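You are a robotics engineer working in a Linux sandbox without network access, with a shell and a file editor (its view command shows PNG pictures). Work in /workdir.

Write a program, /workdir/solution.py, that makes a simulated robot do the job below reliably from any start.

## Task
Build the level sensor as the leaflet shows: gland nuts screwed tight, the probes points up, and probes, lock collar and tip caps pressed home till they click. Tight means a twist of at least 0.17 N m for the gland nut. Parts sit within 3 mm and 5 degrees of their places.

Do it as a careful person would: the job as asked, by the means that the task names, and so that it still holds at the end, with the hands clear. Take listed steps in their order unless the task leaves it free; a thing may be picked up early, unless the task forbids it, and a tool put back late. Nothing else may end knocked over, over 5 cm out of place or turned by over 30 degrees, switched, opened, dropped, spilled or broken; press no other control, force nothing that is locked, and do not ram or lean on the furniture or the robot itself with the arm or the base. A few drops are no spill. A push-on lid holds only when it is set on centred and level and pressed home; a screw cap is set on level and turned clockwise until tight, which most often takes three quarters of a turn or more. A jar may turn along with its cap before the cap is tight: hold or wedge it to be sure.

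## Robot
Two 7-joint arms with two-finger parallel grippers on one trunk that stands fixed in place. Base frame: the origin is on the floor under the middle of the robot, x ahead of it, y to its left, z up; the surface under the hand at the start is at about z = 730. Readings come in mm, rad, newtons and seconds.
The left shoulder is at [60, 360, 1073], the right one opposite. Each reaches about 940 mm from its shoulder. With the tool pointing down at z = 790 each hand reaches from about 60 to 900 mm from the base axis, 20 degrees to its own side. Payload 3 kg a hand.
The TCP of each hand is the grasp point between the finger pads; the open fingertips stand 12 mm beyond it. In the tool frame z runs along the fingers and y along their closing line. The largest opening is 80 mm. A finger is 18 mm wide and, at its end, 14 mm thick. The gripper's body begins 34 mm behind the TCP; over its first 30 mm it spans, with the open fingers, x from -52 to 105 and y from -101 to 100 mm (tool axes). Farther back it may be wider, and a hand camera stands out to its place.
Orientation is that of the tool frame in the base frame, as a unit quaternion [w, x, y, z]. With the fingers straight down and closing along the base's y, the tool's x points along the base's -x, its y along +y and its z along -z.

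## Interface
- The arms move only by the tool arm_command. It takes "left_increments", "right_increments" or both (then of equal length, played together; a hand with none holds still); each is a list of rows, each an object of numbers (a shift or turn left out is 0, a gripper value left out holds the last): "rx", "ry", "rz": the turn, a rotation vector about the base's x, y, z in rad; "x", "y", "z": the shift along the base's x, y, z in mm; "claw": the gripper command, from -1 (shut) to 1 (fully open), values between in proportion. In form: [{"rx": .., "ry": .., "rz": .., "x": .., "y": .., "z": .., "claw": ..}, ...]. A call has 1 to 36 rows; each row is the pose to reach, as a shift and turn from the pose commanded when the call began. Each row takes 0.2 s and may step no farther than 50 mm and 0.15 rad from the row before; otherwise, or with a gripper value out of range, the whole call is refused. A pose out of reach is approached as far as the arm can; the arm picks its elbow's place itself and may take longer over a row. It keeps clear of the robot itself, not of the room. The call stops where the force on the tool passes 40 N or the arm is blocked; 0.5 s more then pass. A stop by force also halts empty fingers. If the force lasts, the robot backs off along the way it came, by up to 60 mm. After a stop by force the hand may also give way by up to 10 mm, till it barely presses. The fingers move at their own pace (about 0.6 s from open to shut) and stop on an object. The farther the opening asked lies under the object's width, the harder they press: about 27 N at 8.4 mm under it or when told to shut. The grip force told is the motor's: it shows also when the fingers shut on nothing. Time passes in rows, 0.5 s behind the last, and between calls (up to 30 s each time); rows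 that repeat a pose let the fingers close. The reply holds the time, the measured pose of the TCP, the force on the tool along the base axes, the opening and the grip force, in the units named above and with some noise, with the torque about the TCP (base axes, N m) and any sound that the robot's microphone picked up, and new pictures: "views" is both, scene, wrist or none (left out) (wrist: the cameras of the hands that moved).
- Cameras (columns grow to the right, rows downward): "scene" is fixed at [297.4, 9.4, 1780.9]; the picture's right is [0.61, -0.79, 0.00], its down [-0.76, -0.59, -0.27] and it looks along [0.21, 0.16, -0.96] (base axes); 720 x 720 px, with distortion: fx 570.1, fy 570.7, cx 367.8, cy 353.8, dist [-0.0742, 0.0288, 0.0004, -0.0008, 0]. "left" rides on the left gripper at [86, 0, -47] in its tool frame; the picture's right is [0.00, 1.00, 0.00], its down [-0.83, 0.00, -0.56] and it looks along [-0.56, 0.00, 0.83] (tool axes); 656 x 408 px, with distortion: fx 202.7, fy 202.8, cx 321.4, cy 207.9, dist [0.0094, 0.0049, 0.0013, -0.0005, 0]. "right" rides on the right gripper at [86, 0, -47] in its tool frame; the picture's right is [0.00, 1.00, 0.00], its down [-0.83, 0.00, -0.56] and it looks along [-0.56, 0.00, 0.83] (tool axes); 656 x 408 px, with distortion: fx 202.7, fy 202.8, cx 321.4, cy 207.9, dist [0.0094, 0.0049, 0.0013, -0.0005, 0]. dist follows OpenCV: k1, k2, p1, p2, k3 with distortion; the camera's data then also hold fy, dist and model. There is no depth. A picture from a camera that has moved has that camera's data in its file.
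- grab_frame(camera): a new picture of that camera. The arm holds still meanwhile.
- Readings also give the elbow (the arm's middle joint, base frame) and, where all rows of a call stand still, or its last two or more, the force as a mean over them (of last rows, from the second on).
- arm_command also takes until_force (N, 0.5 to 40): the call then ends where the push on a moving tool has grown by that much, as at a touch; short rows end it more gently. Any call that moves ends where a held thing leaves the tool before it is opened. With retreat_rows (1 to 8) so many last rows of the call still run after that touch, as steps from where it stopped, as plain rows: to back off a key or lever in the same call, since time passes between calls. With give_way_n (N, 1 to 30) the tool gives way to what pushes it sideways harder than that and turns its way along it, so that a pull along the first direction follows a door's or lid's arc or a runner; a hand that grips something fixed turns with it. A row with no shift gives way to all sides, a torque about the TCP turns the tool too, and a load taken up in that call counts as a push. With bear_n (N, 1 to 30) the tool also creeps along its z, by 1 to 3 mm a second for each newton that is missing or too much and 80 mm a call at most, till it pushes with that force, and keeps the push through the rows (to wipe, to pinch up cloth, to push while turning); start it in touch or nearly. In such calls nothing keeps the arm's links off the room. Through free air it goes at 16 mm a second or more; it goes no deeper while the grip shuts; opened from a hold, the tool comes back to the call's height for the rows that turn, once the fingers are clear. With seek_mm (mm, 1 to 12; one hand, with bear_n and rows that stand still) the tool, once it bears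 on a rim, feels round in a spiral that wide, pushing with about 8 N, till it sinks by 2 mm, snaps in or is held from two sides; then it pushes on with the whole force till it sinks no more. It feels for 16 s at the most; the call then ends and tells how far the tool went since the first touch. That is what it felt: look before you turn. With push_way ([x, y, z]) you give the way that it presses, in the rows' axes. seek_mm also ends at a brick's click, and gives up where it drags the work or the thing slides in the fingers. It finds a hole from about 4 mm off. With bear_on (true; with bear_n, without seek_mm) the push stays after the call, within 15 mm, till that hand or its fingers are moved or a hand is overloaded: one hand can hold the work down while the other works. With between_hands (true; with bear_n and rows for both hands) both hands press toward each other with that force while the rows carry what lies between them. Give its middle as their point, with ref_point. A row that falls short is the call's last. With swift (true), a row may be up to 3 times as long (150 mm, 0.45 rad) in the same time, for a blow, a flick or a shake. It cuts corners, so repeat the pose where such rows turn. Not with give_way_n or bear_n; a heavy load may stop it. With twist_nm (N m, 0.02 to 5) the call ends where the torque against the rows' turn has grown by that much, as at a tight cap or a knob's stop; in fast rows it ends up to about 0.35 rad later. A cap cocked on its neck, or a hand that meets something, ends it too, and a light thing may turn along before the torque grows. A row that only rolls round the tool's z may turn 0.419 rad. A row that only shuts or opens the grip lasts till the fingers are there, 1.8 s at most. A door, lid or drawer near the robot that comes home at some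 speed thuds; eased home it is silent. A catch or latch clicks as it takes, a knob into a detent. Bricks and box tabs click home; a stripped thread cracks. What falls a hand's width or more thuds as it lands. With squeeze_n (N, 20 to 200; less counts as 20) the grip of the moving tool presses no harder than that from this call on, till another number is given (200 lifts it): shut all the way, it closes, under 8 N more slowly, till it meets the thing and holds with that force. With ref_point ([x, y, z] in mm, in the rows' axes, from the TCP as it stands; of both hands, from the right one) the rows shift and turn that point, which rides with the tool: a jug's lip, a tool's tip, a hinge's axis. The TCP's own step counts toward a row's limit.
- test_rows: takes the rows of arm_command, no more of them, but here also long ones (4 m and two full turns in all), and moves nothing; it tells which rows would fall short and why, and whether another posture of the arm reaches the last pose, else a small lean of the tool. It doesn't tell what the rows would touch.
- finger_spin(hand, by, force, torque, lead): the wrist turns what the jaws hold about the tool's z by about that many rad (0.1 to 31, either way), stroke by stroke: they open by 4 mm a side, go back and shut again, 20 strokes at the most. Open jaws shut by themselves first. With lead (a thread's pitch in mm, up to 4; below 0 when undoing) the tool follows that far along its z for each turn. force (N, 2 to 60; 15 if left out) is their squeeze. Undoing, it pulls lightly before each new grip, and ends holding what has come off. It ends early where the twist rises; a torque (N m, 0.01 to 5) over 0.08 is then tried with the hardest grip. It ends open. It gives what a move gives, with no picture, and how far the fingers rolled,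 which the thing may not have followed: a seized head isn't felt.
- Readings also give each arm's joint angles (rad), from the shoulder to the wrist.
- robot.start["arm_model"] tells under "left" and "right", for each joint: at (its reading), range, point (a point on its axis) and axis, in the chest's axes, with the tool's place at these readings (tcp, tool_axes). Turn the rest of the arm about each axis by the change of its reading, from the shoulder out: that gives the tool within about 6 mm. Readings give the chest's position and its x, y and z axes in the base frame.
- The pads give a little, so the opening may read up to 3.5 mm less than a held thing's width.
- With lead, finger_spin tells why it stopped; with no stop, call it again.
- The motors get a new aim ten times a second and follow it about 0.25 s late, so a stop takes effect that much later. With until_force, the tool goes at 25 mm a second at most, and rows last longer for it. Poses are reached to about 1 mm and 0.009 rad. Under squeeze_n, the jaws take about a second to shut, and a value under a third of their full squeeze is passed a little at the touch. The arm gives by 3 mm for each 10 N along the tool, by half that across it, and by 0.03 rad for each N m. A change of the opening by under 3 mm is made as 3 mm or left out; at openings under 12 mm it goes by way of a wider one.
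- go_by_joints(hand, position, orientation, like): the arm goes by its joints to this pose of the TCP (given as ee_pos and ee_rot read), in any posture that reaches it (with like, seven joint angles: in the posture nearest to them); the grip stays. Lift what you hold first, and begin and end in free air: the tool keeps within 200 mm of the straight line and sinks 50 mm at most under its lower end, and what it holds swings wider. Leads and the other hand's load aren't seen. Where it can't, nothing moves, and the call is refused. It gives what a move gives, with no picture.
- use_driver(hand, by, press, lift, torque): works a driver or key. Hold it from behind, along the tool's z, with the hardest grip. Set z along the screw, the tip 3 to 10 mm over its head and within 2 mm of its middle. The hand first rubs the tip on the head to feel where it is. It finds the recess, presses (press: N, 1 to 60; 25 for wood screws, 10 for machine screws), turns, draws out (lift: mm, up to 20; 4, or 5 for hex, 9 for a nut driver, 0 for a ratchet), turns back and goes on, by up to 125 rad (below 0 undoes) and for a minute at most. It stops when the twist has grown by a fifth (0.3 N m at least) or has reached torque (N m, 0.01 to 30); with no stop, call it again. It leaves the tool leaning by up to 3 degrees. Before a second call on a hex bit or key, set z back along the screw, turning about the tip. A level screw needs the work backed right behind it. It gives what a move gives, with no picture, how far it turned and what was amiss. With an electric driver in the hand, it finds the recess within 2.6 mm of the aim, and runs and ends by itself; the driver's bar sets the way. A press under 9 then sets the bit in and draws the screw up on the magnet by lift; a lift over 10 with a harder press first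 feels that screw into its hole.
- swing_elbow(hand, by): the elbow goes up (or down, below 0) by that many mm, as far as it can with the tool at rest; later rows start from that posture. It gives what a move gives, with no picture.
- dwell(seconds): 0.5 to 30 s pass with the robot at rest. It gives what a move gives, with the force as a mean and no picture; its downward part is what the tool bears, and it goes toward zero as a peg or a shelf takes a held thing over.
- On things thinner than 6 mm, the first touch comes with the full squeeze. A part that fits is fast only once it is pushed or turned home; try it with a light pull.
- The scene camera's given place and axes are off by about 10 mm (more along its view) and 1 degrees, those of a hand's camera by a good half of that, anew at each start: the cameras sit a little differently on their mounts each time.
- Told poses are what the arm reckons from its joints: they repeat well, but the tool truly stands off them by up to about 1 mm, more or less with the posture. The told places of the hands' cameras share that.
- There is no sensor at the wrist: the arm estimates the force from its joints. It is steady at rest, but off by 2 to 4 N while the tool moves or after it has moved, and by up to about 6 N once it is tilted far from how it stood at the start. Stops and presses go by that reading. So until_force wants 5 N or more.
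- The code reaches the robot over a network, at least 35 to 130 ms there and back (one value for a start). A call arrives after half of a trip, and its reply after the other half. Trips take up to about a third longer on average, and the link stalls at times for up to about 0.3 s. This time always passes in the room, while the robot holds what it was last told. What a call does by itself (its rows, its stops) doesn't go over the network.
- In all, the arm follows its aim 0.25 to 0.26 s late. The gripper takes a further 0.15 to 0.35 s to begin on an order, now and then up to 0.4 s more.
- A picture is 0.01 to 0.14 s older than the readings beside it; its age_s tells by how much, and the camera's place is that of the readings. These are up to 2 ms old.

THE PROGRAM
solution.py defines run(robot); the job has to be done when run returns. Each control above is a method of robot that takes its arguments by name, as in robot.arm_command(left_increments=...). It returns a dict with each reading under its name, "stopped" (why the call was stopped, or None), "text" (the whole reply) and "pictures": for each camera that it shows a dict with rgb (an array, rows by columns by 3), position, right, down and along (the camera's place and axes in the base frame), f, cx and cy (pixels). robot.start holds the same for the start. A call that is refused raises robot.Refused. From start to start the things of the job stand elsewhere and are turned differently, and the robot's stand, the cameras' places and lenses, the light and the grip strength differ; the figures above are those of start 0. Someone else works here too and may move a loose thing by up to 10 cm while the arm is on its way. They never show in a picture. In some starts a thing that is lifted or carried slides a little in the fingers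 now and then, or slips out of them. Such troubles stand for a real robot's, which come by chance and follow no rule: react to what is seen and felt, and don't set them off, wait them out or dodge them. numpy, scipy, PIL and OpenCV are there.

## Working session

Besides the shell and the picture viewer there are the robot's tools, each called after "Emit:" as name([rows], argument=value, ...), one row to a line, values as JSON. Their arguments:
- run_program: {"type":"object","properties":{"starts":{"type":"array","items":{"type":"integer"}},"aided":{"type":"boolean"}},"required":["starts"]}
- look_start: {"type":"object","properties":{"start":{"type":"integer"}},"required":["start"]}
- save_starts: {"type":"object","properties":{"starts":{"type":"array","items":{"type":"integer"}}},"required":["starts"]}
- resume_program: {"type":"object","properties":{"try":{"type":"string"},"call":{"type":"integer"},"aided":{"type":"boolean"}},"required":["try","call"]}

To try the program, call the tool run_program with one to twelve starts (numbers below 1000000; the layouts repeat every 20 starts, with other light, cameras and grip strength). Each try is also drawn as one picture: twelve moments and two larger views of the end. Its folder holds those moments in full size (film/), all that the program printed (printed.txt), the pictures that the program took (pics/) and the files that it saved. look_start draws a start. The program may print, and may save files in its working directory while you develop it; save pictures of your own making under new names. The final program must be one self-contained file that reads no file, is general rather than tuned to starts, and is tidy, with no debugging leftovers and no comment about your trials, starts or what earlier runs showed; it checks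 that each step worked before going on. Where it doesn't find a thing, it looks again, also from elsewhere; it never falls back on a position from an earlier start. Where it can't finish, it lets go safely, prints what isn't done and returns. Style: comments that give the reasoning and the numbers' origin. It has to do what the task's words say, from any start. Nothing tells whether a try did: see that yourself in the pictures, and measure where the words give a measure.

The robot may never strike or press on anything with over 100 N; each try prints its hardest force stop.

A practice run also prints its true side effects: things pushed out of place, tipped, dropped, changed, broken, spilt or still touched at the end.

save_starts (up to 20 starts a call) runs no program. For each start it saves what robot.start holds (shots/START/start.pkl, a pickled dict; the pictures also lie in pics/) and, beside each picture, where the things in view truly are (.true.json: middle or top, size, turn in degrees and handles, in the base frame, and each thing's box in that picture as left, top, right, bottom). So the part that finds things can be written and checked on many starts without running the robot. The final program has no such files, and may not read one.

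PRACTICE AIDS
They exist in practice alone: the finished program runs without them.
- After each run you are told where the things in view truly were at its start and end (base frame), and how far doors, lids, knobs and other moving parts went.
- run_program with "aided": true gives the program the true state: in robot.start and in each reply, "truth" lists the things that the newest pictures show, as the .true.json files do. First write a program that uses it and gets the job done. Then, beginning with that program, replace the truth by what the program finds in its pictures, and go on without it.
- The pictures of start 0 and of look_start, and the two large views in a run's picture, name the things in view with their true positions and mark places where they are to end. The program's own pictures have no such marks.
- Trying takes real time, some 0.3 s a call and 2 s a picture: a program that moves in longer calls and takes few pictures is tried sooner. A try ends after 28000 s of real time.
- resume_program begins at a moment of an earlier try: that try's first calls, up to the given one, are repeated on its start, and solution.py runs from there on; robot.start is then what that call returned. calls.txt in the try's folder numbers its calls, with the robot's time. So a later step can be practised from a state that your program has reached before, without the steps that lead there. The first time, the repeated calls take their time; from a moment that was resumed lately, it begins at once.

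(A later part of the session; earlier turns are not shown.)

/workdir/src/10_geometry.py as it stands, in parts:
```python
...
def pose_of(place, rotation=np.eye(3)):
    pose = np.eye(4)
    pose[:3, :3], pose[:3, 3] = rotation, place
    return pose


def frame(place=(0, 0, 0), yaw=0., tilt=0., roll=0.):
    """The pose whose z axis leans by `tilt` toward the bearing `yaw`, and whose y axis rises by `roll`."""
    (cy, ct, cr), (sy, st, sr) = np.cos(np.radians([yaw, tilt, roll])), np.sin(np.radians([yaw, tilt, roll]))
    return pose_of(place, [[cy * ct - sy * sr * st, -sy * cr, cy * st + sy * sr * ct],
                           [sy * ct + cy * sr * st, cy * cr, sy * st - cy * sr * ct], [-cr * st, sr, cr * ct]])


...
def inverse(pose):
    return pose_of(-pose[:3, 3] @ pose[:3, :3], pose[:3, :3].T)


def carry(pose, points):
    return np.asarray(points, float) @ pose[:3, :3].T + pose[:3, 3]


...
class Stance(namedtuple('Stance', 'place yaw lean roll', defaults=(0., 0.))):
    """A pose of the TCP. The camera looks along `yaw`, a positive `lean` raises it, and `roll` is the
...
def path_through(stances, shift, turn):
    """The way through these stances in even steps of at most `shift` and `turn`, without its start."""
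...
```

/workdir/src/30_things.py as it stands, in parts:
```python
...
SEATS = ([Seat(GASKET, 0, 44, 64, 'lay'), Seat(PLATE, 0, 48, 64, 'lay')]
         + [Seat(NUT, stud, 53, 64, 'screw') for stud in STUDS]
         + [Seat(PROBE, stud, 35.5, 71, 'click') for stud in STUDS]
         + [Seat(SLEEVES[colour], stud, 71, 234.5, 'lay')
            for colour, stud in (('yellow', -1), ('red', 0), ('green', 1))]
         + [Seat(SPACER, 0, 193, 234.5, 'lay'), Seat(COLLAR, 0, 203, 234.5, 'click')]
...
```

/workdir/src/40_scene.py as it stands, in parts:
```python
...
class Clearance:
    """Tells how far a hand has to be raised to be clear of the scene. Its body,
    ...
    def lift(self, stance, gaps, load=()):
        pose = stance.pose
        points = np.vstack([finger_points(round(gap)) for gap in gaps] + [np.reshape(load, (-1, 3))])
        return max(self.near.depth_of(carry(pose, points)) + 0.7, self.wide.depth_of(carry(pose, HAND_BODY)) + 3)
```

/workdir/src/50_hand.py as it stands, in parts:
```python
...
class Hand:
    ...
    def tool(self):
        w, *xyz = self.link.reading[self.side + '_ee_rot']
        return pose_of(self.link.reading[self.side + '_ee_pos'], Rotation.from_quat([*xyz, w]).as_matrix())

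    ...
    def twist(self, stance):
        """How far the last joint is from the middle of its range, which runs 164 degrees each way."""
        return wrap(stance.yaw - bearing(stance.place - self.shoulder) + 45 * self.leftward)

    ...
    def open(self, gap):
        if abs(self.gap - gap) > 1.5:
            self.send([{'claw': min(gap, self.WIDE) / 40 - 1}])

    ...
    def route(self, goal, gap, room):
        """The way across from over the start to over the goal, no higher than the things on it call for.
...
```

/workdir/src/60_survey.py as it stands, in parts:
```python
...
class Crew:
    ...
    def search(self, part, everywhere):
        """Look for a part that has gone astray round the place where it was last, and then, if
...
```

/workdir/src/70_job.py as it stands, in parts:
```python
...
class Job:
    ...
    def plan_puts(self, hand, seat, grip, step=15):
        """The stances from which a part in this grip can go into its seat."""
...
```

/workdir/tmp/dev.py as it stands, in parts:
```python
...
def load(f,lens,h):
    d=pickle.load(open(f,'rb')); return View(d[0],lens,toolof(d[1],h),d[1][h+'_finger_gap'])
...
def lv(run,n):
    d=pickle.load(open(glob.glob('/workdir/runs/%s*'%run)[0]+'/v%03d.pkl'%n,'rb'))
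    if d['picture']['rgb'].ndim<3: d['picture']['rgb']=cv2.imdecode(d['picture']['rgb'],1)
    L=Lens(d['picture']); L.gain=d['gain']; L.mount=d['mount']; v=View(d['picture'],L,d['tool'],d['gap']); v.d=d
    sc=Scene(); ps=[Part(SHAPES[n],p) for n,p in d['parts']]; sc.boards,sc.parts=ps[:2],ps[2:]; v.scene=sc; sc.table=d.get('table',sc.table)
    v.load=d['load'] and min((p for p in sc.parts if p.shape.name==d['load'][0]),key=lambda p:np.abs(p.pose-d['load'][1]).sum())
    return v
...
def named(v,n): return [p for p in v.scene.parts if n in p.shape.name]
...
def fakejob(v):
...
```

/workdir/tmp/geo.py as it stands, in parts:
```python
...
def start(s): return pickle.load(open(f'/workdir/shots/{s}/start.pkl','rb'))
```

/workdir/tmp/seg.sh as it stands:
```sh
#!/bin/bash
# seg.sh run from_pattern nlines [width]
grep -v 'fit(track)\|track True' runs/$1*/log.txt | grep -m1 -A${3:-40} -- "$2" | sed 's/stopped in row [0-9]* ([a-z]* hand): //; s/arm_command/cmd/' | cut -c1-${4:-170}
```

```bash
cd /workdir; cat > tmp/t40.py <<'EOF'
import glob,re
for f in sorted(glob.glob('/workdir/runs/01[78]*/log.txt')):
    L=open(f).read().split('\n'); out=[]; cur=None
    for l in L:
        if 'best' in l and 'probe' in l: b=l
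        if 'take probe' in l:
            m=re.search(r'best (\S+) probe \[.*?\] (t\d+) err (\[.*?\]) truetilt (\d+)',b); g=re.search(r'stance \[.*?\] (\S+) (\S+) .*grip (\[.*?\])',l)
            cur=dict(s='%s %s %s tt%s'%m.groups()+' yaw %s %s grip %s'%g.groups(),n=0,r=''); out.append(cur)
        elif 'take' in l: cur=None
        elif cur:
            if 'regard' in l and not cur['r']: cur['r']=re.sub(r'.*steady (\S+).*(dfoot \[.*?\]).*(err.*)',r'\1 \2 \3',l)
            if 'arm_command 6' in l: cur['n']+=1
            if 'snap' in l: cur['r']+=' SNAP'; cur=None
    print(f.split('/')[-2])
    for c in out: print('   ',re.sub(' +',' ',c['s']),'| touches',c['n'],re.sub(' +',' ',c['r']))
EOF
python tmp/t40.py
```

```text
017_start23
    0.73 t0 [-0.1 -0.1 0.5] tt0 yaw -50 -0 grip [ 0.1 0. 179.6] | touches 0 0.89 dfoot [ 0.2 0.5 -0. ] err [ 0.8 -0.4 0.3] truetilt 0 SNAP
    0.66 t0 [-0.5 -0.2 0.5] tt0 yaw -20 -0 grip [ 0.7 0. 180.5] | touches 0 
    0.58 t67 [ 0.5 -0.4 0.1] tt67 yaw 77 24 grip [-57.4 0. 2.3] | touches 0 0.83 dfoot [ 0. 0.3 -0.5] err [-0.2 0.4 1.2] truetilt 0 SNAP
    0.67 t0 [-0.1 -0.1 0.5] tt0 yaw -20 0 grip [ -1.3 0. 180.2] | touches 0 0.92 dfoot [-0.1 0.4 -0. ] err [ 0.5 -1.1 0.1] truetilt 0 SNAP
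017_start25
    0.72 t0 [ 0.3 -2.1 0.5] tt0 yaw -20 0 grip [ -0.9 0. 179.6] | touches 0 0.75 dfoot [-0.4 -0. 0. ] err [-0.2 -1. 0.3] truetilt 0 SNAP
    0.56 t1 [-2.2 -0.9 0.5] tt0 yaw -20 0 grip [ 2.6 0. 179.7] | touches 3 0.82 dfoot [-0.9 -0.4 0. ] err [-0.5 0.3 -0.4] truetilt 1 SNAP
    0.59 t1 [-2.3 -0.9 0.5] tt0 yaw -30 0 grip [ 2.6 0. 180.3] | touches 4 0.68 dfoot [-0.5 -0.4 0. ] err [-1.8 0.7 0.1] truetilt 1 SNAP
017_start29
    0.72 t0 [-0.7 1. 0.5] tt0 yaw -20 -0 grip [ -0.7 0. 179.7] | touches 0 0.78 dfoot [ 0.2 -0.3 0. ] err [-0.4 -0.6 -0.3] truetilt 0 SNAP
    0.69 t0 [-0.1 0.9 0.5] tt0 yaw -30 -0 grip [ 0.1 0. 180.4] | touches 0 0.86 dfoot [ 0.2 -0.3 0. ] err [-0.3 0.6 0.3] truetilt 0 SNAP
    0.58 t1 [-1.4 1. 0.5] tt0 yaw -20 -0 grip [ 2.5 0. 180.3] | touches 0 0.88 dfoot [-0. -0.3 -0. ] err [-0.2 1.5 -0.1] truetilt 1 SNAP
017_start35
    0.66 t0 [ 0.1 -0.2 0.5] tt0 yaw -40 -0 grip [ -0.2 0. 179.4] | touches 0 0.86 dfoot [-0.2 0.5 -0. ] err [ 0.3 -1.1 0.3] truetilt 0 SNAP
    0.57 t0 [0.2 0.4 0.5] tt0 yaw -30 -0 grip [ 1.5 0. 179.5] | touches 0 0.82 dfoot [-0.1 0.2 0. ] err [0.5 0. 0.1] truetilt 1 SNAP
    0.72 t0 [-0.1 -0.4 0.5] tt0 yaw -30 -0 grip [ 1.4 0. 180.2] | touches 0 0.54 dfoot [ 0.9 0.1 -0. ] err [ 0.5 -27.5 19.2] truetilt 20
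    0.54 t90 [ 0.2 -1. 0. ] tt90 yaw -79 48 grip [109.3 0. 123.3] | touches 0 0.85 dfoot [-0.2 0.6 0.1] err [0.7 0.5 2.3] truetilt 0 SNAP
018_start20
    0.69 t0 [-0.1 0.8 0.5] tt0 yaw -30 -0 grip [ 0.2 0. 179.9] | touches 0 0.83 dfoot [-0.8 -0.4 0. ] err [-0.4 -0.5 -0.4] truetilt 0 SNAP
    0.64 t0 [-1.2 0.8 0.5] tt0 yaw -20 -0 grip [ 2. 0. 180.] | touches 4 0.76 dfoot [-0.5 -0.2 0. ] err [0.1 0.9 0.3] truetilt 1 SNAP
    0.64 t0 [-0.5 0.4 0.5] tt0 yaw 10 0 grip [ -1.9 0. 179.7] | touches 0 0.82 dfoot [-0.3 -0.5 -0. ] err [ 0.3 -0.6 -0.2] truetilt 0 SNAP
018_start21
    0.70 t0 [-0.2 0.5 0.5] tt0 yaw -10 -0 grip [ 0.6 0. 179.8] | touches 0 0.84 dfoot [-0.5 0.2 -0. ] err [ 0.4 -0.3 0.1] truetilt 1 SNAP
    0.68 t0 [-0.4 0.7 0.5] tt0 yaw 10 -0 grip [ -0.6 0. 179.8] | touches 0 0.89 dfoot [-0.5 0. -0. ] err [-0.2 0.3 -0.2] truetilt 0 SNAP
    0.68 t1 [0.4 0.4 0.5] tt0 yaw -10 -0 grip [ -1.6 0. 180.1] | touches 16 0.87 dfoot [-0.5 0.1 -0. ] err [ 0.6 -1.7 0.3] truetilt 0 SNAP
018_start22
    0.71 t0 [-0.2 0.3 0.5] tt0 yaw -40 -0 grip [ 1.1 0. 180.3] | touches 0 0.81 dfoot [-0.1 -0.2 0. ] err [ 0.2 -0.4 -0. ] truetilt 0 SNAP
    0.67 t0 [-0.3 0.6 0.5] tt0 yaw -60 -0 grip [ -0.8 0. 180.2] | touches 2 0.83 dfoot [-0.2 -0.2 -0. ] err [-0.4 -0.9 -0.1] truetilt 0 SNAP
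    0.66 t0 [-1.2 0.3 0.5] tt0 yaw -20 0 grip [ 0.5 0. 179.7] | touches 0 0.79 dfoot [-0.1 0.2 -0. ] err [-0.1 -0.5 -0.6] truetilt 0 SNAP
018_start24
    0.75 t0 [-0.8 0.6 0.5] tt0 yaw -50 -0 grip [ 0.1 0. 180.3] | touches 0 
    0.50 t90 [ 0.1 -0.3 0. ] tt90 yaw -167 0 grip [0.5 0. 7.7] | touches 1 
    0.72 t1 [-0.6 0.6 0.5] tt1 yaw -30 -0 grip [ -0.6 0. 180.5] | touches 0 0.90 dfoot [-0. -0.6 -0. ] err [-0.3 0.5 0.4] truetilt 0 SNAP
    0.71 t0 [-1. 0.7 0.5] tt0 yaw -30 0 grip [ -0.9 0. 180.8] | touches 1 0.87 dfoot [-0.4 -0.4 -0. ] err [-0.7 0.7 0.5] truetilt 0 SNAP
    0.51 t90 [4.6 1.8 0. ] tt90 yaw -148 0 grip [-95.1 0. 11.6] | touches 1 0.75 dfoot [-0.5 0.4 0.5] err [-0.3 0.9 3.1] truetilt 179
    0.54 t90 [-0.8 1.3 0. ] tt90 yaw 150 -0 grip [-129.6 0. 10.5] | touches 0 0.68 dfoot [-0. -0.5 0.3] err [-0.3 -0.2 -1.3] truetilt 0 SNAP
018_start26
    0.75 t0 [-1.9 0.4 0.5] tt0 yaw -40 -0 grip [ 0.8 0. 179.8] | touches 0 0.82 dfoot [-0.4 -0.4 -0. ] err [-0.9 1.5 -0. ] truetilt 0 SNAP
    0.68 t0 [-1.9 0.1 0.5] tt0 yaw -20 -0 grip [ 2. 0. 180.6] | touches 0 0.78 dfoot [-0.2 -0.3 0. ] err [-1.2 2.1 0.3] truetilt 1 SNAP
    0.55 t2 [1.1 0.1 0.5] tt0 yaw -20 -0 grip [ -4. 0. 179.4] | touches 44 0.84 dfoot [-0.3 -0.3 -0. ] err [-1. -1.2 -0. ] truetilt 1
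    0.57 t90 [-1.3 1.3 0. ] tt90 yaw -90 0 grip [-117.3 0. 10. ] | touches 1 0.74 dfoot [ 0.1 -0.1 0. ] err [-0.1 -0.1 0.2] truetilt 0
    0.48 t88 [-28.5 -17.2 2. ] tt90 yaw 120 -0 grip [-72.4 0. 12.8] | touches 35 0.29 dfoot [ 0. -0.7 0.2] err [ 1.8 -1.7 37.3] truetilt 172
018_start27
    0.74 t0 [-0.4 -0.1 0.5] tt0 yaw -30 0 grip [ 0.1 0. 180.5] | touches 0 0.72 dfoot [-0.2 -0.4 -0. ] err [-0.3 0.3 -0.5] truetilt 0 SNAP
    0.69 t0 [-1.2 0.6 0.5] tt0 yaw -10 -0 grip [ 1.5 0. 179.3] | touches 0 0.92 dfoot [-0.4 -0.4 0. ] err [-0.7 1. 0.5] truetilt 0 SNAP
    0.59 t0 [ 0.1 -0.1 0.5] tt0 yaw -20 -0 grip [ -0.3 0. 180.1] | touches 0 0.87 dfoot [-0.4 -0.4 -0. ] err [ 0.2 -0.6 -0. ] truetilt 0 SNAP
018_start28
    0.62 t0 [-0.4 0.2 0.5] tt0 yaw 0 0 grip [ -2. 0. 179.6] | touches 51 0.18 dfoot [-0.1 0.5 -0. ] err [-6.3 2.8 23.3] truetilt 4
    0.63 t0 [-0.9 0.9 0.5] tt0 yaw -30 -0 grip [ -0.2 0. 179.4] | touches 0 0.81 dfoot [ 0.1 -0.8 -0. ] err [-0. -0.1 0.4] truetilt 0 SNAP
    0.62 t1 [-2. 0.8 0.5] tt0 yaw -20 -0 grip [ 1. 0. 179.9] | touches 0 0.88 dfoot [-0.5 -0.7 0. ] err [-0.3 0.6 -0.1] truetilt 0 SNAP
    0.43 t90 [-12.2 -15.6 0. ] tt90 yaw 54 -0 grip [-93. 0. 10.5] | touches 1 0.61 dfoot [-0. -1. 0.3] err [-1.1 -0.2 18.5] truetilt 0 SNAP
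    0.49 t90 [3.3 0.5 0. ] tt90 yaw -181 -0 grip [-70.6 0. 10.5] | touches 0 0.84 dfoot [ 0. -1.1 -0.1] err [-0.7 -0. 3.7] truetilt 180
    0.49 t90 [3.3 0.5 0. ] tt90 yaw 50 -12 grip [ 38.2 0. 173.9] | touches 0 
    0.49 t90 [3.3 0.5 0. ] tt90 yaw -50 0 grip [ -0.5 0. 180.6] | touches 0 
    0.49 t90 [3.3 0.5 0. ] tt90 yaw -60 0 grip [ 0.1 0. 179.9] | touches 1 
018_start30
    0.73 t0 [-0.5 0.3 0.5] tt0 yaw -40 0 grip [ -1.3 0. 179.8] | touches 0 0.84 dfoot [-0.3 0.2 -0. ] err [ 0.1 -0.2 -0.1] truetilt 0 SNAP
    0.67 t0 [-0. 0. 0.5] tt0 yaw -30 0 grip [ -2.3 0. 179.7] | touches 0 0.89 dfoot [-0.5 0.1 -0. ] err [ 0. -0.8 -0.3] truetilt 0 SNAP
    0.60 t1 [1.7 0.1 0.5] tt0 yaw -20 0 grip [ -4.6 0. 180. ] | touches 46 0.89 dfoot [-0.3 0.2 -0. ] err [-0.4 -2.2 -0. ] truetilt 2
    0.64 t90 [ 0.2 -5.3 0. ] tt90 yaw 90 -0 grip [-116.5 0. 9.6] | touches 0 
018_start31
    0.69 t0 [0.3 0.3 0.5] tt0 yaw -30 -0 grip [ 0.9 0. 180. ] | touches 0 0.90 dfoot [-0.4 0.1 0. ] err [-0.6 0.3 0.5] truetilt 0 SNAP
    0.64 t0 [-0.8 0.6 0.5] tt0 yaw -30 -0 grip [ 1.8 0. 179.7] | touches 0 0.84 dfoot [-0.1 0. 0. ] err [-0.3 0.4 0.3] truetilt 0 SNAP
    0.65 t0 [-0.6 0.2 0.5] tt0 yaw -30 0 grip [ 0.1 0. 179.9] | touches 0 0.87 dfoot [-0.3 -0. -0. ] err [-0.3 0.1 0.1] truetilt 0 SNAP
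018_start32
018_start35
    0.67 t0 [ 0.2 -1. 0.5] tt0 yaw -50 -0 grip [ 0.2 0. 180. ] | touches 0 0.85 dfoot [-0.3 0.3 0. ] err [ 0.2 -1.3 -0.3] truetilt 0 SNAP
    0.57 t1 [ 0.5 -0.7 0.5] tt0 yaw -30 0 grip [ -2.3 0. 179.9] | touches 0 0.82 dfoot [0.1 0.3 0. ] err [ 0.6 -0.9 0.1] truetilt 0 SNAP
    0.54 t1 [-2.1 -0.4 0.5] tt0 yaw -30 -0 grip [ 4.2 0. 180.4] | touches 11 0.78 dfoot [-0.2 -0.4 0. ] err [ 0.1 1. -0. ] truetilt 1 SNAP
018_start36
    0.72 t0 [ 0.3 -0.5 0.5] tt0 yaw -30 0 grip [ -1. 0. 179.9] | touches 0 0.91 dfoot [-0.3 0.2 -0. ] err [ 0.1 -1.2 -0.3] truetilt 0 SNAP
    0.69 t0 [-0.4 -0.1 0.5] tt0 yaw -30 0 grip [ 0.1 0. 180.2] | touches 0 
    0.56 t2 [2.7 0.3 0.4] tt0 yaw -30 -0 grip [ -3.3 0. 180.1] | touches 14 0.86 dfoot [-0.4 -0. -0. ] err [-0.4 -2. -0.7] truetilt 1 SNAP
    0.71 t0 [-0.7 -0.7 0.5] tt1 yaw -30 -0 grip [ -1.2 0. 180.1] | touches 0 0.90 dfoot [-0.1 0.1 -0. ] err [ 0.3 -0.5 0.5] truetilt 0 SNAP
```

```bash
cd /workdir; tmp/seg.sh 018_start30 "stuck on its way" 75 | grep -v "cmd 6"; tmp/seg.sh 018_start26 "hand on something" 150 | grep -v "cmd 6\|  look" 
```

```text
1238.0 #690 MISHAP in click the probe on the outer stud stuck on its way
1238.0 #690 == probe on the outer stud go 3 
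1238.0 #690   set_down 
1249.0 #696   release [619.9 254.1 791.4] -90 70
1249.0 #696 == probe on the outer stud go 4 
1257.2 #701   look v079 left [ 411.8  189.8 1019.5] -90 0 q [ 0.1 -0.4  0.3  2.6  0.2  0.9 -1.2]
1260.5 #704   look v080 left [ 434.6  207.6 1019.8] -15 0 q [-0.1 -0.4  0.5  2.6  0.2  0.9 -0.1]
1260.5 #704   found_in None clicks 2 0
1265.5 #708   look v081 left [644.4 322.7 848.6] -15 -0 q [-0.3  0.5  0.3  2.1 -0.2  0.6 -0. ]
1268.8 #711   look v082 left [619.8 303.4 847.3] -90 0 q [-0.5  0.5  0.6  2.2 -0.4  0.6 -1.2]
1272.1 #714   look v083 left [595.5 321.9 847.5] -165 0 q [-0.8  0.5  0.8  2.2 -0.6  0.6 -2.4]
1272.1 #714   best 0.64 probe [620.2 318.7 732. ] t90 err [ 0.2 -5.3  0. ] truetilt 90
1274.2 #717   look v084 left [596.6 411.6 760.1] -165 -0 q [-0.8  0.7  0.6  2.2 -0.8  0.5 -2.4]
1278.4 #721   look v085 left [619.3 347.9 753.7] -90 -0 q [-0.4  0.7  0.4  2.1 -0.5  0.5 -1.2]
1281.3 #725   look v086 left [619.7 193.3 760.7] -90 0 q [-0.2  0.7  0.4  2.  -0.6  0.5 -0.9]
1285.6 #729   look v087 left [687.3 201.5 754.4] -15 -0 q [ 0.1  0.8  0.2  1.8 -0.2  0.6  0.1]
1285.6 #729     fit(find_point) 0.64 probe d [-0.3  0.5  0.2] axis -90
1285.6 #729     fit(find_point) 0.52 probe d [0.1 3.1 0.3] axis 90
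1285.6 #729   plan left probe 143 30
1285.6 #729   plan right probe 0 inf
1285.6 #729   pick probe [619.9 319.1 732.2] t90 
1292.8 #734   look v088 left [619.4 302.5 765.4] 90 -0 q [ 0.3  0.6 -0.2  2.1  0.3  0.4  1.5]
1292.8 #734     fit(pick) 0.61 probe d [-0.   0.7  0. ] 
1299.2 #739   take probe [619.9 319.9 732.2] t90 left gap 2.7 stance [619.8 302.9 742.1] 90 -0 0 grip [-116.5    0.     9.6] up 90
1299.2 #739   offer 
1300.6 #742     cmd 0 [368.2, 203.1, 943.3] [1.1, 3.7, 2.7] 3.1 the force on the tool passed its limit at 40 N (the readings are from after the stop); the commanded pose 
1310.2 #743 MISHAP in follow the left arm was stopped: the force on the tool passed its limit at 40 N (the readings are from after the stop); the commanded pose is now th
1310.2 #743 == probe on the outer stud go 5 
1310.2 #743   offer 
1310.2 #745     cmd 0 [370.7, 203.8, 949.3] [-0.6, 4.1, 3.2] 3.1 the force on the tool passed its limit at 46 N (the readings are from after the stop); the commanded pose
1313.7 #746 MISHAP in follow the left arm was stopped: the force on the tool passed its limit at 46 N (the readings are from after the stop); the commanded pose is now th
1313.7 #746 == probe on the outer stud go 6 
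1313.7 #746   offer 
1313.7 #748     cmd 0 [371.7, 202.9, 954.8] [0.0, 5.5, 2.3] 3.1 the force on the tool passed its limit at 42 N (the readings are from after the stop); the commanded pose 
1317.1 #749 MISHAP in follow the left arm was stopped: the force on the tool passed its limit at 42 N (the readings are from after the stop); the commanded pose is now th
1317.1 #749 == probe on the outer stud go 7 
1317.1 #749   set_down 
1317.1 #751     cmd 0 [383.3, 206.5, 1000.0] [-2.8, 0.9, -1.9] 0.0 the held thing left the tool; the commanded pose is now the measured one thud 
1321.0 #752 MISHAP in follow the probe slipped out of the fingers
1321.0 #752 == probe on the outer stud go 8 
1321.0 #752   search probe [383.5 198.  982.3] t56 {'everywhere': False}
1326.2 #756   look v089 left [ 352.7  403.  1110.2] -0 -0 q [-0.  -0.9 -0.1  2.7 -0.1  1.3 -0.1]
1328.5 #759   look v090 right [ 352.3 -146.8 1110. ] 0 -0 q [ 0.1 -0.7  0.5  2.5  0.3  1.2  0.3]
1334.3 #765   look v091 left [368.9 184.  979.3] 45 0 q [ 0.1 -0.5  0.5  2.8  0.3  0.8  1.1]
1340.2 #769   look v092 left [384.4 217.6 986.5] -90 -0 q [ 0.4 -0.5 -0.   2.8 -0.   0.8 -1.2]
1344.9 #772   look v093 left [400.5 187.9 986.3] -210 0 q [ 0.8 -0.4 -0.4  2.7 -0.2  0.8 -3. ]
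1351.1 #775   look v094 left [444.3 163.2 986.1] -30 0 q [ 0.4 -0.2  0.1  2.6  0.   0.8 -0.1]
1351.1 #775   best 0.19 probe [487.7  59.6 815.1] t41 err [ 98.7 -58.4 -50.9] truetilt 1
1351.1 #775   best 0.23 probe [486.1  11.9 815.4] t45 err [  97.1 -106.1  -50.6] truetilt 1
1351.1 #775   best 0.54 probe [371.1 174.3 782.1] t90 err [-49.9 -45.7  50.1] truetilt 90
1351.1 #775   best 0.37 probe [503.  -19.9 794.9] t122 err [ 114.  -137.9  -71.1] truetilt 1
1351.1 #775   best 0.21 probe [533.7 -24.7 762. ] t90 err [ 144.7 -142.7 -104. ] truetilt 1
1354.9 #778     cmd 0 [409.9, 110.5, 929.8] [-0.4, -0.3, 2.6] 79.9 the force on the tool passed its limit at 58 N (the readings are from after the stop); the commanded po
1356.8 #778 MISHAP in follow the left arm was stopped: the force on the tool passed its limit at 58 N (the readings are from after the stop); the commanded pose is now th
1356.8 #778 == probe on the outer stud go 9 
1359.8 #782   look v095 left [ 424.5  192.9 1019. ] -60 -0 q [ 0.4 -0.4 -0.   2.6  0.   0.9 -0.6]
1363.1 #785   look v096 left [ 393.8  195.5 1019.8] -135 0 q [ 0.7 -0.5 -0.2  2.7 -0.1  0.9 -1.8]
1363.1 #785   track False [411.3 214.  730. ] -1.9 [array([ 46.7,   0.6, 234.6]), array([  0.6,   0.7, 234.4])]
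1363.1 #785   find_again 
1364.7 #788   look v097 left [ 425.9  229.1 1011.3] -135 -0 q [ 0.6 -0.4 -0.3  2.7 -0.1  0.9 -1.9]
1368.1 #791   look v098 left [ 401.2  230.7 1011.5] -60 -0 q [ 0.4 -0.5 -0.   2.7 -0.   0.9 -0.7]
1371.4 #794   look v099 left [ 391.4  209.  1011.6] 15 -0 q [ 0.2 -0.5  0.3  2.7  0.2  0.9  0.6]
1374.7 #797   look v100 left [ 411.4  283.7 1011.5] 90 0 q [-0.2 -0.5  0.4  2.7  0.3  0.9  1.6]
1374.7 #797   best 0.07 sensor head [382.5 164.5 751.5] t0 err [ 17.5  18.5 -10.5] truetilt 0
1374.7 #797   best 0.35 sensor head [358.3 154.1 751.5] t0 err [ -6.7   8.1 -10.5] truetilt 0
1374.7 #797 MISHAP in find_again the sensor head was not where it had been
1374.7 #797 == probe on the outer stud go 10 
1377.5 #800   look v101 left [ 375.5  171.5 1019.2] 45 -0 q [ 0.1 -0.5  0.4  2.7  0.2  1.   1.1]
1380.8 #803   look v102 left [ 380.3  142.1 1019.9] -30 0 q [ 0.4 -0.4  0.2  2.6  0.1  0.9 -0. ]
1380.8 #803   found_in None clicks 2 0
1382.7 #806   look v103 left [353.9 184.1 942.7] -30 -0 q [ 0.4 -0.4  0.2  2.9  0.1  0.7 -0.1]
1385.9 #809   look v104 left [376.1 193.4 942.6] -105 -0 q [ 0.5 -0.4 -0.1  2.8 -0.   0.7 -1.3]
1392.3 #814   look v105 left [345.7 174.  943. ] -180 0 q [ 0.8 -0.4 -0.3  2.9 -0.2  0.7 -2.4]
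1392.3 #814   best 0.52 probe [370.8 174.9 782.4] t90 err [-50.2 -45.1  50.4] truetilt 90
1400.8 #819   look v106 left [433.3  28.2 804.1] -90 -0 q [ 0.7  0.4 -0.   2.4  0.   0.4 -0.9]
1411.3 #824   look v107 left [483.7 146.1 804.7] 45 0 q [ 0.6  0.3 -0.1  2.5  0.1  0.3  1.2]
1720.7 #829     cmd 0 [548.5, 41.4, 804.8] [-1.2, -0.7, 0.4] 79.9 the arm was blocked (hand on something outside); the commanded pose is now the measured one  
1724.1 #829 MISHAP in follow the left arm was stopped: the arm was blocked (hand on something outside); the commanded pose is now the measured one
1724.1 #829 == probe on the outer stud go 8 
1724.1 #829   found_in None clicks 2 0
1743.0 #842   best 0.64 probe [523.9 212.4 728.1] t90 err [-1.1 -1.6 -3.9] truetilt 90
1754.6 #852     cmd 0 [544.7, 44.3, 804.1] [-0.6, -1.7, 0.4] 79.9 the arm was blocked (forearm on something outside); the commanded pose is now the measured one  
1757.5 #852 MISHAP in follow the left arm was stopped: the arm was blocked (forearm on something outside); the commanded pose is now the measured one
1757.5 #852 == probe on the outer stud go 9 
1757.5 #852   found_in None clicks 2 0
1776.8 #865   best 0.64 probe [523.7 209.7 729.6] t91 err [-1.3 -4.3 -2.4] truetilt 90
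1788.7 #875     cmd 0 [545.3, 41.9, 805.1] [0.3, -1.7, 0.1] 79.9 the arm was blocked (forearm on something outside); the commanded pose is now the measured one  
1791.6 #875 MISHAP in follow the left arm was stopped: the arm was blocked (forearm on something outside); the commanded pose is now the measured one
1791.6 #875 == probe on the outer stud go 10 
1791.6 #875   found_in None clicks 2 0
1810.7 #888   best 0.67 probe [523.9 212.1 728.4] t90 err [-1.1 -1.9 -3.6] truetilt 90
1826.1 #897     cmd 0 [543.9, 43.3, 819.4] [-0.8, -2.1, -0.2] 79.9 the arm was blocked (forearm on something outside); the commanded pose is now the measured one pop 
1830.7 #897 MISHAP in follow the left arm was stopped: the arm was blocked (forearm on something outside); the commanded pose is now the measured one
1830.7 #897 == probe on the outer stud go 11 
1830.7 #897   found_in None clicks 2 1
1849.8 #910   best 0.55 probe [523.5 215.  732. ] t90 err [-1.5  1.   0. ] truetilt 90
1851.4 #913     cmd 0 [544.8, 182.6, 775.6] [-1.0, -1.6, 0.8] 79.9 the force on the tool passed its limit at 40 N (the readings are from after the stop); the commanded po
1852.7 #913 MISHAP in follow the left arm was stopped: the force on the tool passed its limit at 40 N (the readings are from after the stop); the commanded pose is now th
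1852.7 #913 == probe on the outer stud go 12 
1852.7 #913   found_in None clicks 2 1
1871.1 #926   best 0.57 probe [523.6 214.4 732. ] t90 err [-1.4  0.4  0. ] truetilt 90
1890.0 #935   FELL SHORT [544.2 181.5 775.3] [542.  182.5 761. ]
1905.8 #944     cmd 0 [541.7, 245.3, 769.1] [-1.2, -0.6, 1.2] 79.9 the force on the tool passed its limit at 40 N (the readings are from after the stop); the commanded po
1909.7 #944 MISHAP in follow the left arm was stopped: the force on the tool passed its limit at 40 N (the readings are from after the stop); the commanded pose is now th
1909.7 #944 == probe on the outer stud go 13 
1909.7 #944   found_in None clicks 2 1
1923.5 #956   best 0.68 probe [523.7 211.4 728.2] t90 err [-1.3 -2.6 -3.8] truetilt 90
1948.7 #972     fit(find_point) 0.53 probe d [0.3 2.5 0.2] axis -90
1948.7 #972     fit(find_point) 0.54 probe d [0.3 3.4 0.3] axis 90
1948.7 #972   plan left probe 0 inf
1948.7 #972   plan right probe 0 inf
1948.7 #972   make_room probe [524.1 214.8 728.5] t90 
1948.7 #972   shove probe [524.1 214.8 728.5] t90 
1948.7 #972 MISHAP in shove the left arm found no way to where it has to go
1948.7 #972 == probe on the outer stud go 14 
1948.7 #972   found_in None clicks 2 1
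1969.6 #985   best 0.57 probe [523.7 215.3 732. ] t90 err [-1.3  1.3  0. ] truetilt 90
1995.7 #1002     fit(find_point) 0.55 probe d [-0.1 -1.7 -0.1] axis 90
1995.7 #1002     fit(find_point) 0.50 probe d [ 0.2 -2.3  0.1] axis -90
1995.7 #1002   plan left probe 50 27
1995.7 #1002   plan right probe 8 72
1995.7 #1002   pick probe [523.6 213.6 731.9] t90 
2000.6 #1007     fit(pick) 0.66 probe d [0.  0.2 0. ] 
2004.8 #1010   take probe [523.9 213.8 731.9] t90 left gap 2.8 stance [523.9 231.6 741.8] -90 0 -0 grip [-117.3    0.    10. ] up 90
2004.8 #1010   offer 
2014.5 #1015     swing_elbow 0 [372.6, 111.0, 930.8] [-2.4, -1.3, 1.7] 2.8 None  
2016.2 #1016   regard steady 0.74 z 0.00 free 0.00 dfoot [ 0.1 -0.1  0. ] dlean -0.0 err [-0.1 -0.1  0.2] truetilt 0
2016.2 #1016   track False [419.1 114.4 730. ] -7.5 [array([ 47.7,   0.1, 234.2]), array([  1.2,  -0. , 234.3])]
2022.2 #1020   click 
2022.2 #1021     cmd 8 [372.3, 110.1, 900.4] [-2.0, -1.7, 1.1] 2.8 TOUCH  
2024.8 #1022 MISHAP in click the probe on the outer stud stuck on its way
2024.8 #1022 == probe on the outer stud go 15 
2024.8 #1022   offer 
2027.7 #1027   regard steady 0.72 z 0.00 free 0.00 dfoot [ 0.  -0.4  0.1] dlean -0.1 err [-0.   0.7 -0.9] truetilt 0
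2027.7 #1027   track False [419.1 114.4 730. ] -7.5 [array([ 47.7,   0.1, 234.2]), array([  1.2,  -0. , 234.3])]
2032.7 #1030   click 
2032.7 #1031     cmd 8 [372.6, 110.4, 899.3] [-2.3, -1.7, 0.8] 2.8 TOUCH  
2035.3 #1032 MISHAP in click the probe on the outer stud stuck on its way
2035.3 #1032 == probe on the outer stud go 16 
2035.3 #1032   offer 
2038.3 #1037   regard steady 0.68 z 0.00 free 0.00 dfoot [ 0.  -0.3  0.2] dlean -0.0 err [-1.1  0.7 -2.3] truetilt 1
2038.3 #1037   track False [419.1 114.4 730. ] -7.5 [array([ 47.7,   0.1, 234.2]), array([  1.2,  -0. , 234.3])]
2044.3 #1041   click 
2044.3 #1042     cmd 8 [372.4, 110.9, 898.1] [-2.5, -1.6, 1.1] 2.8 TOUCH  
2054.8 #1046 MISHAP in click the probe on the outer stud did not click
2054.8 #1046 == probe on the outer stud go 17 
2054.8 #1046   set_down 
2067.8 #1052   release [457.6 234.5 744.1] -60 -0
2067.8 #1052 == probe on the outer stud go 18 
2078.7 #1060     swing_elbow 0 [402.2, 96.7, 1019.4] [-0.1, -1.4, -0.2] 79.9 None  
2080.1 #1061   found_in None clicks 2 1
2106.1 #1075   best 0.48 probe [465.5 219.8 734. ] t88 err [-28.5 -17.2   2. ] truetilt 90
2131.8 #1093     swing_elbow 0 [564.9, 183.7, 783.4] [-0.5, -1.6, 1.1] 79.9 None  
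2133.4 #1094     fit(find_point) 0.33 probe d [ 0.6 -0.  -0.1] axis -60
2133.4 #1094     fit(find_point) 0.26 probe d [-1.2  2.7 -0.2] axis 120
2133.4 #1094   plan left probe 62 86
2133.4 #1094   plan right probe 69 33
2137.8 #1097     swing_elbow 0 [330.2, 559.1, 1100.4] [0.0, -4.0, 1.0] 79.9 None  
2146.1 #1103   pick probe [466.1 219.8 733.8] t88 
2154.2 #1108     fit(pick) 0.38 probe d [1.4 0.9 0. ] 
2157.4 #1112     cmd 8 [454.1, 244.1, 743.2] [-0.3, -0.3, 0.5] 16.5 TOUCH  
2160.8 #1113   take probe [467.6 220.7 733.8] t88 right gap 2.8 stance [454.1 244.1 743.2] 120 -0 0 grip [-72.4   0.   12.8] up 88
2160.8 #1113   offer 
2167.8 #1118   regard steady 0.29 z 0.00 free 0.00 dfoot [ 0.  -0.7  0.2] dlean 0.0 err [ 1.8 -1.7 37.3] truetilt 172
```

View /workdir/runs/018_start30/film.png

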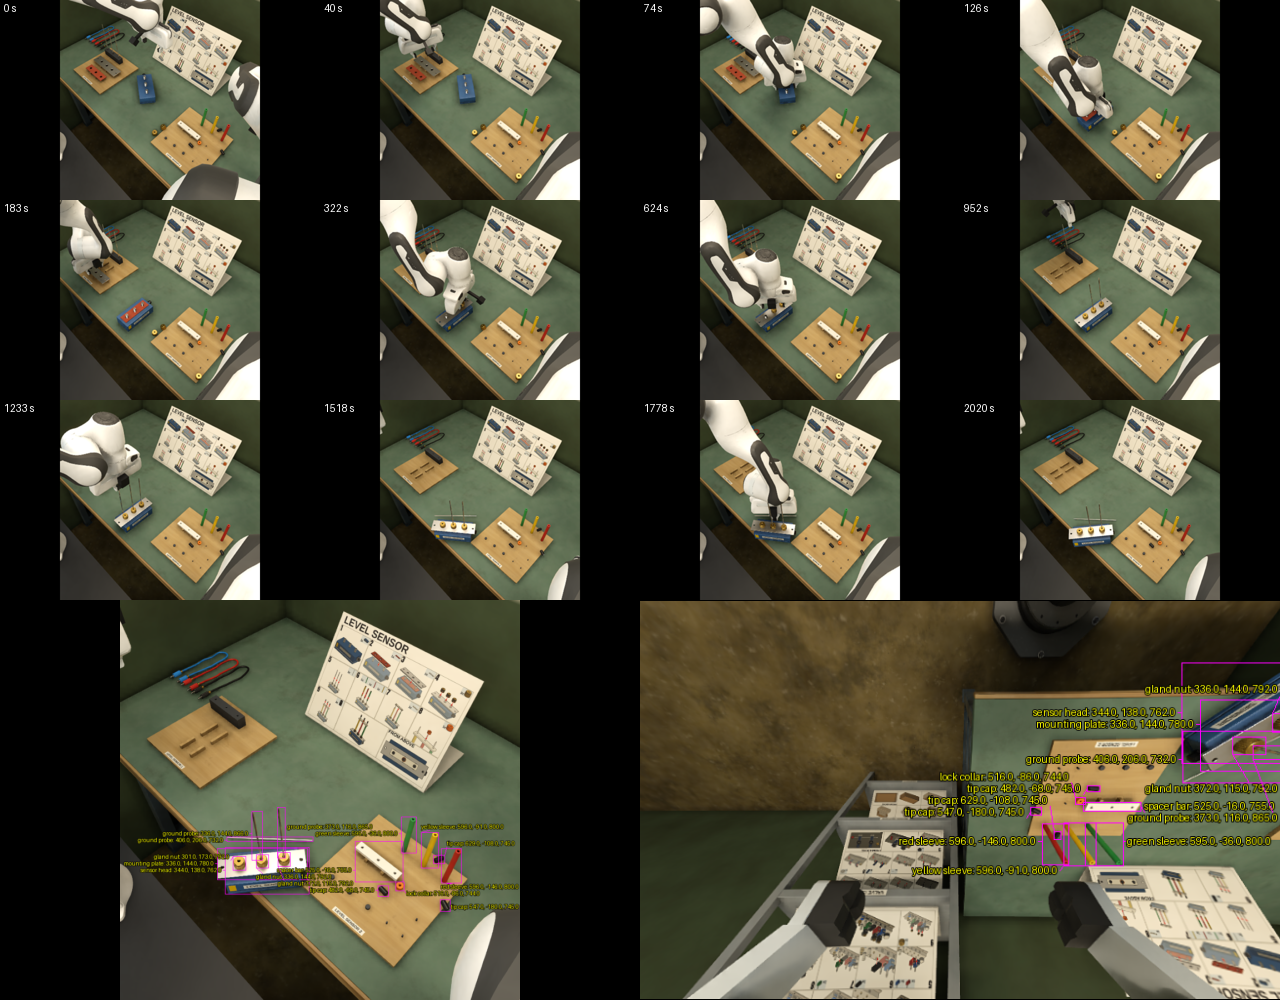

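```bash
cd /workdir; ls runs/018_start30 | grep -v "^v\|^state" ; sed -n '738,752p' runs/018_start30/calls.txt | cut -c1-400; python - <<'EOF'
import pickle,json
s=pickle.load(open('/workdir/shots/0/start.pkl','rb'))
print(json.dumps(s['arm_model']['left'],default=lambda x:x.tolist())[:2000])
EOF
```

```text
calls.txt
film
film.png
log.txt
pics
printed.txt
solution.py
738 1298.0 s arm_command
739 1299.2 s arm_command
740 1299.4 s test_rows
741 1300.6 s arm_command
742 1308.1 s arm_command
743 1310.2 s dwell
744 1310.4 s test_rows
745 1311.6 s arm_command
746 1313.7 s dwell
747 1313.8 s test_rows
748 1315.0 s arm_command
749 1317.1 s dwell
750 1317.3 s test_rows
751 1318.9 s arm_command
752 1321.0 s dwell
{"at": [0.13456, -0.26913, 0.12828, 2.5597, 0.04747, 0.85015, 0.2255], "range": [[-2.86234, 2.86234], [-1.72788, 1.72788], [-2.86234, 2.86234], [0.10472, 3.03687], [-2.86234, 2.86234], [-0.57596, 3.12414], [-3.64774, 2.07694]], "point": [[60.0, 360.0, 0.0], [60.0, 360.0, 0.0], [-23.3, 371.3, 304.6], [53.5, 350.2, 326.4], [386.5, 269.0, 134.7], [386.5, 269.0, 134.7], [472.2, 249.1, 27.6]], "axis": [[0.0, 0.0, -1.0], [0.1341, 0.991, 0.0], [0.2635, -0.0357, -0.964], [0.2551, 0.9663, 0.034], [-0.7314, 0.1699, 0.6604], [0.2248, 0.9744, -0.0017], [0.001, 0.0015, 1.0]], "slides": [false, false, false, false, false, false, false], "tcp": [472.1, 249.0, -72.4], "tool_axes": [[-1.0, 0.0012, 0.001], [0.0012, 1.0, -0.0015], [-0.001, -0.0015, -1.0]]}
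```

```bash
cd /workdir; cat >> tmp/dev.py <<'EOF'
def setpose(j,h,tool,gap=None):
    j.link.reading=dict(j.link.reading); q=Rotation.from_matrix(tool[:3,:3]).as_quat()
    j.link.reading[h.side+'_ee_pos']=tool[:3,3]; j.link.reading[h.side+'_ee_rot']=[q[3],*q[:3]]
    if gap is not None: j.link.reading[h.side+'_finger_gap']=gap
AM=pickle.load(open('/workdir/shots/0/start.pkl','rb'))['arm_model']
def fk(side,q):
    m=AM[side]; T=np.eye(4); pts=[]; axs=[]
    for a,p,ax,qq in zip(m['at'],m['point'],m['axis'],q):
        p=np.array(p); ax=np.array(ax); pts.append(carry(T,p)+(0,0,1073)); axs.append(T[:3,:3]@ax)
        R=Rotation.from_rotvec(ax*(qq-a)).as_matrix(); T=T@pose_of(p-R@p,R)
    return np.array(pts),np.array(axs),carry(T,m['tcp'])+(0,0,1073)
EOF
cat > tmp/t41.py <<'EOF'
exec(open('/workdir/tmp/dev.py').read())
v=lv('018_start30',88); j=fakejob(v); h=j.hand
p=[q for q in named(v,'probe') if not q.stands_tall][0]
st=Stance(np.array([619.8,302.9,742.1]),90); setpose(j,h,st.pose,2.7)
h.load=p; g=inverse(h.tool)@p.pose; h.grip=frame((g[0,3],0,g[2,3]),tilt=np.degrees(np.arctan2(g[0,2],g[2,2]))); print(h.grip)
j.rooms=[Clearance(j.scene,m,[p]) for m in (1.5,4)]
c=sorted(j.plan_puts(h,SEATS[7],h.grip),key=lambda c:c.cost)
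for x in c[:5]: print(round(x.cost),x.stance,h.twist(x.stance))
room=Clearance(j.scene,12,[p]); way=h.route(c[0].stance,2.7,room)
path=path_through([way[0],*way[1:]],25,7)
for i,s in enumerate(path): print(i+1,s.place,'%.0f %.0f'%(s.yaw,s.lean),'%.0f'%room.lift(s,[3],h.load_points))
print([ (q.shape.name,q.middle) for q in j.work.parts])
EOF
python tmp/t41.py
```

```text
[[   0.     -0.      1.   -115.74]
 [   0.      1.      0.      0.  ]
 [  -1.      0.      0.      9.61]
 [   0.      0.      0.      1.  ]]
10 Stance(place=array([365.04, 205.57, 928.71]), yaw=np.float64(268.13409778091113), lean=np.float64(90.1642962489044), roll=0.0) -20.021655703498027
11 Stance(place=array([367.62, 205.82, 928.71]), yaw=np.float64(283.13409778091113), lean=np.float64(90.1642962489044), roll=0.0) -5.253700386073319
12 Stance(place=array([362.48, 205.99, 928.71]), yaw=np.float64(253.13409778091113), lean=np.float64(90.1642962489044), roll=0.0) -34.89008383150565
14 Stance(place=array([360.12, 207.06, 928.71]), yaw=np.float64(238.13409778091113), lean=np.float64(90.1642962489044), roll=0.0) -49.86998247732532
16 Stance(place=array([358.11, 208.71, 928.71]), yaw=np.float64(223.13409778091113), lean=np.float64(90.1642962489044), roll=0.0) -64.9652663195651
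1 [612.22 300.   800.02] 85 1 -56
2 [605.11 297.29 823.61] 80 2 -77
3 [598.01 294.58 847.19] 74 3 -99
4 [590.91 291.86 870.78] 69 4 -120
5 [583.81 289.15 894.37] 64 5 -142
6 [576.7  286.44 917.95] 59 6 -164
7 [569.12 283.54 936.84] 54 7 -172
8 [559.57 279.89 936.84] 47 8 -18
9 [550.03 276.24 936.84] 40 10 -19
10 [540.48 272.6  935.54] 33 11 -19
11 [530.94 268.95 936.24] 27 12 -19
12 [521.39 265.3  937.53] 20 14 -20
13 [511.85 261.66 939.31] 13 15 -20
14 [502.3  258.01 944.71] 6 16 -23
15 [493.36 254.6  955.7 ] -0 17 -28
16 [485.08 251.43 975.84] -6 19 -45
17 [476.24 248.05 989.27] -12 20 -33
18 [467.44 244.69 998.01] -19 21 -35
19 [ 457.9   241.04 1008.55] -26 22 -29
20 [ 448.35  237.4  1014.83] -32 24 -27
21 [ 438.81  233.75 1016.46] -39 25 -19
22 [ 429.26  230.11 1016.46] -46 26 -18
23 [ 419.72  226.46 1016.46] -53 27 -33
24 [ 410.17  222.81 1009.76] -60 29 -21
25 [ 400.63  219.17 1007.54] -66 30 -18
26 [ 391.08  215.52 1007.54] -73 31 -27
27 [381.54 211.87 998.73] -80 33 -23
28 [371.99 208.23 994.73] -87 34 -42
29 [365.04 205.57 975.14] -92 37 -43
30 [365.04 205.57 951.92] -92 43 -23
31 [365.04 205.57 946.82] -92 50 -21
32 [365.04 205.57 941.62] -92 57 -89
33 [365.04 205.57 936.52] -92 63 -59
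34 [365.04 205.57 931.57] -92 69 -41
35 [365.04 205.57 935.96] -92 76 -30
36 [365.04 205.57 935.96] -92 83 -18
37 [365.04 205.57 935.96] -92 90 -19
[('sensor head', array([411.34, 214.  , 751.5 ])), ('gasket', array([411.34, 214.  , 776.  ])), ('mounting plate', array([411.34, 214.  , 780.5 ])), ('gland nut', array([457.31, 212.51, 792.  ])), ('gland nut', array([411.34, 214.  , 792.  ])), ('gland nut', array([365.36, 215.5 , 792.  ])), ('probe', array([457.97, 212.82, 865.09])), ('probe', array([411.68, 214.67, 864.92]))]
```

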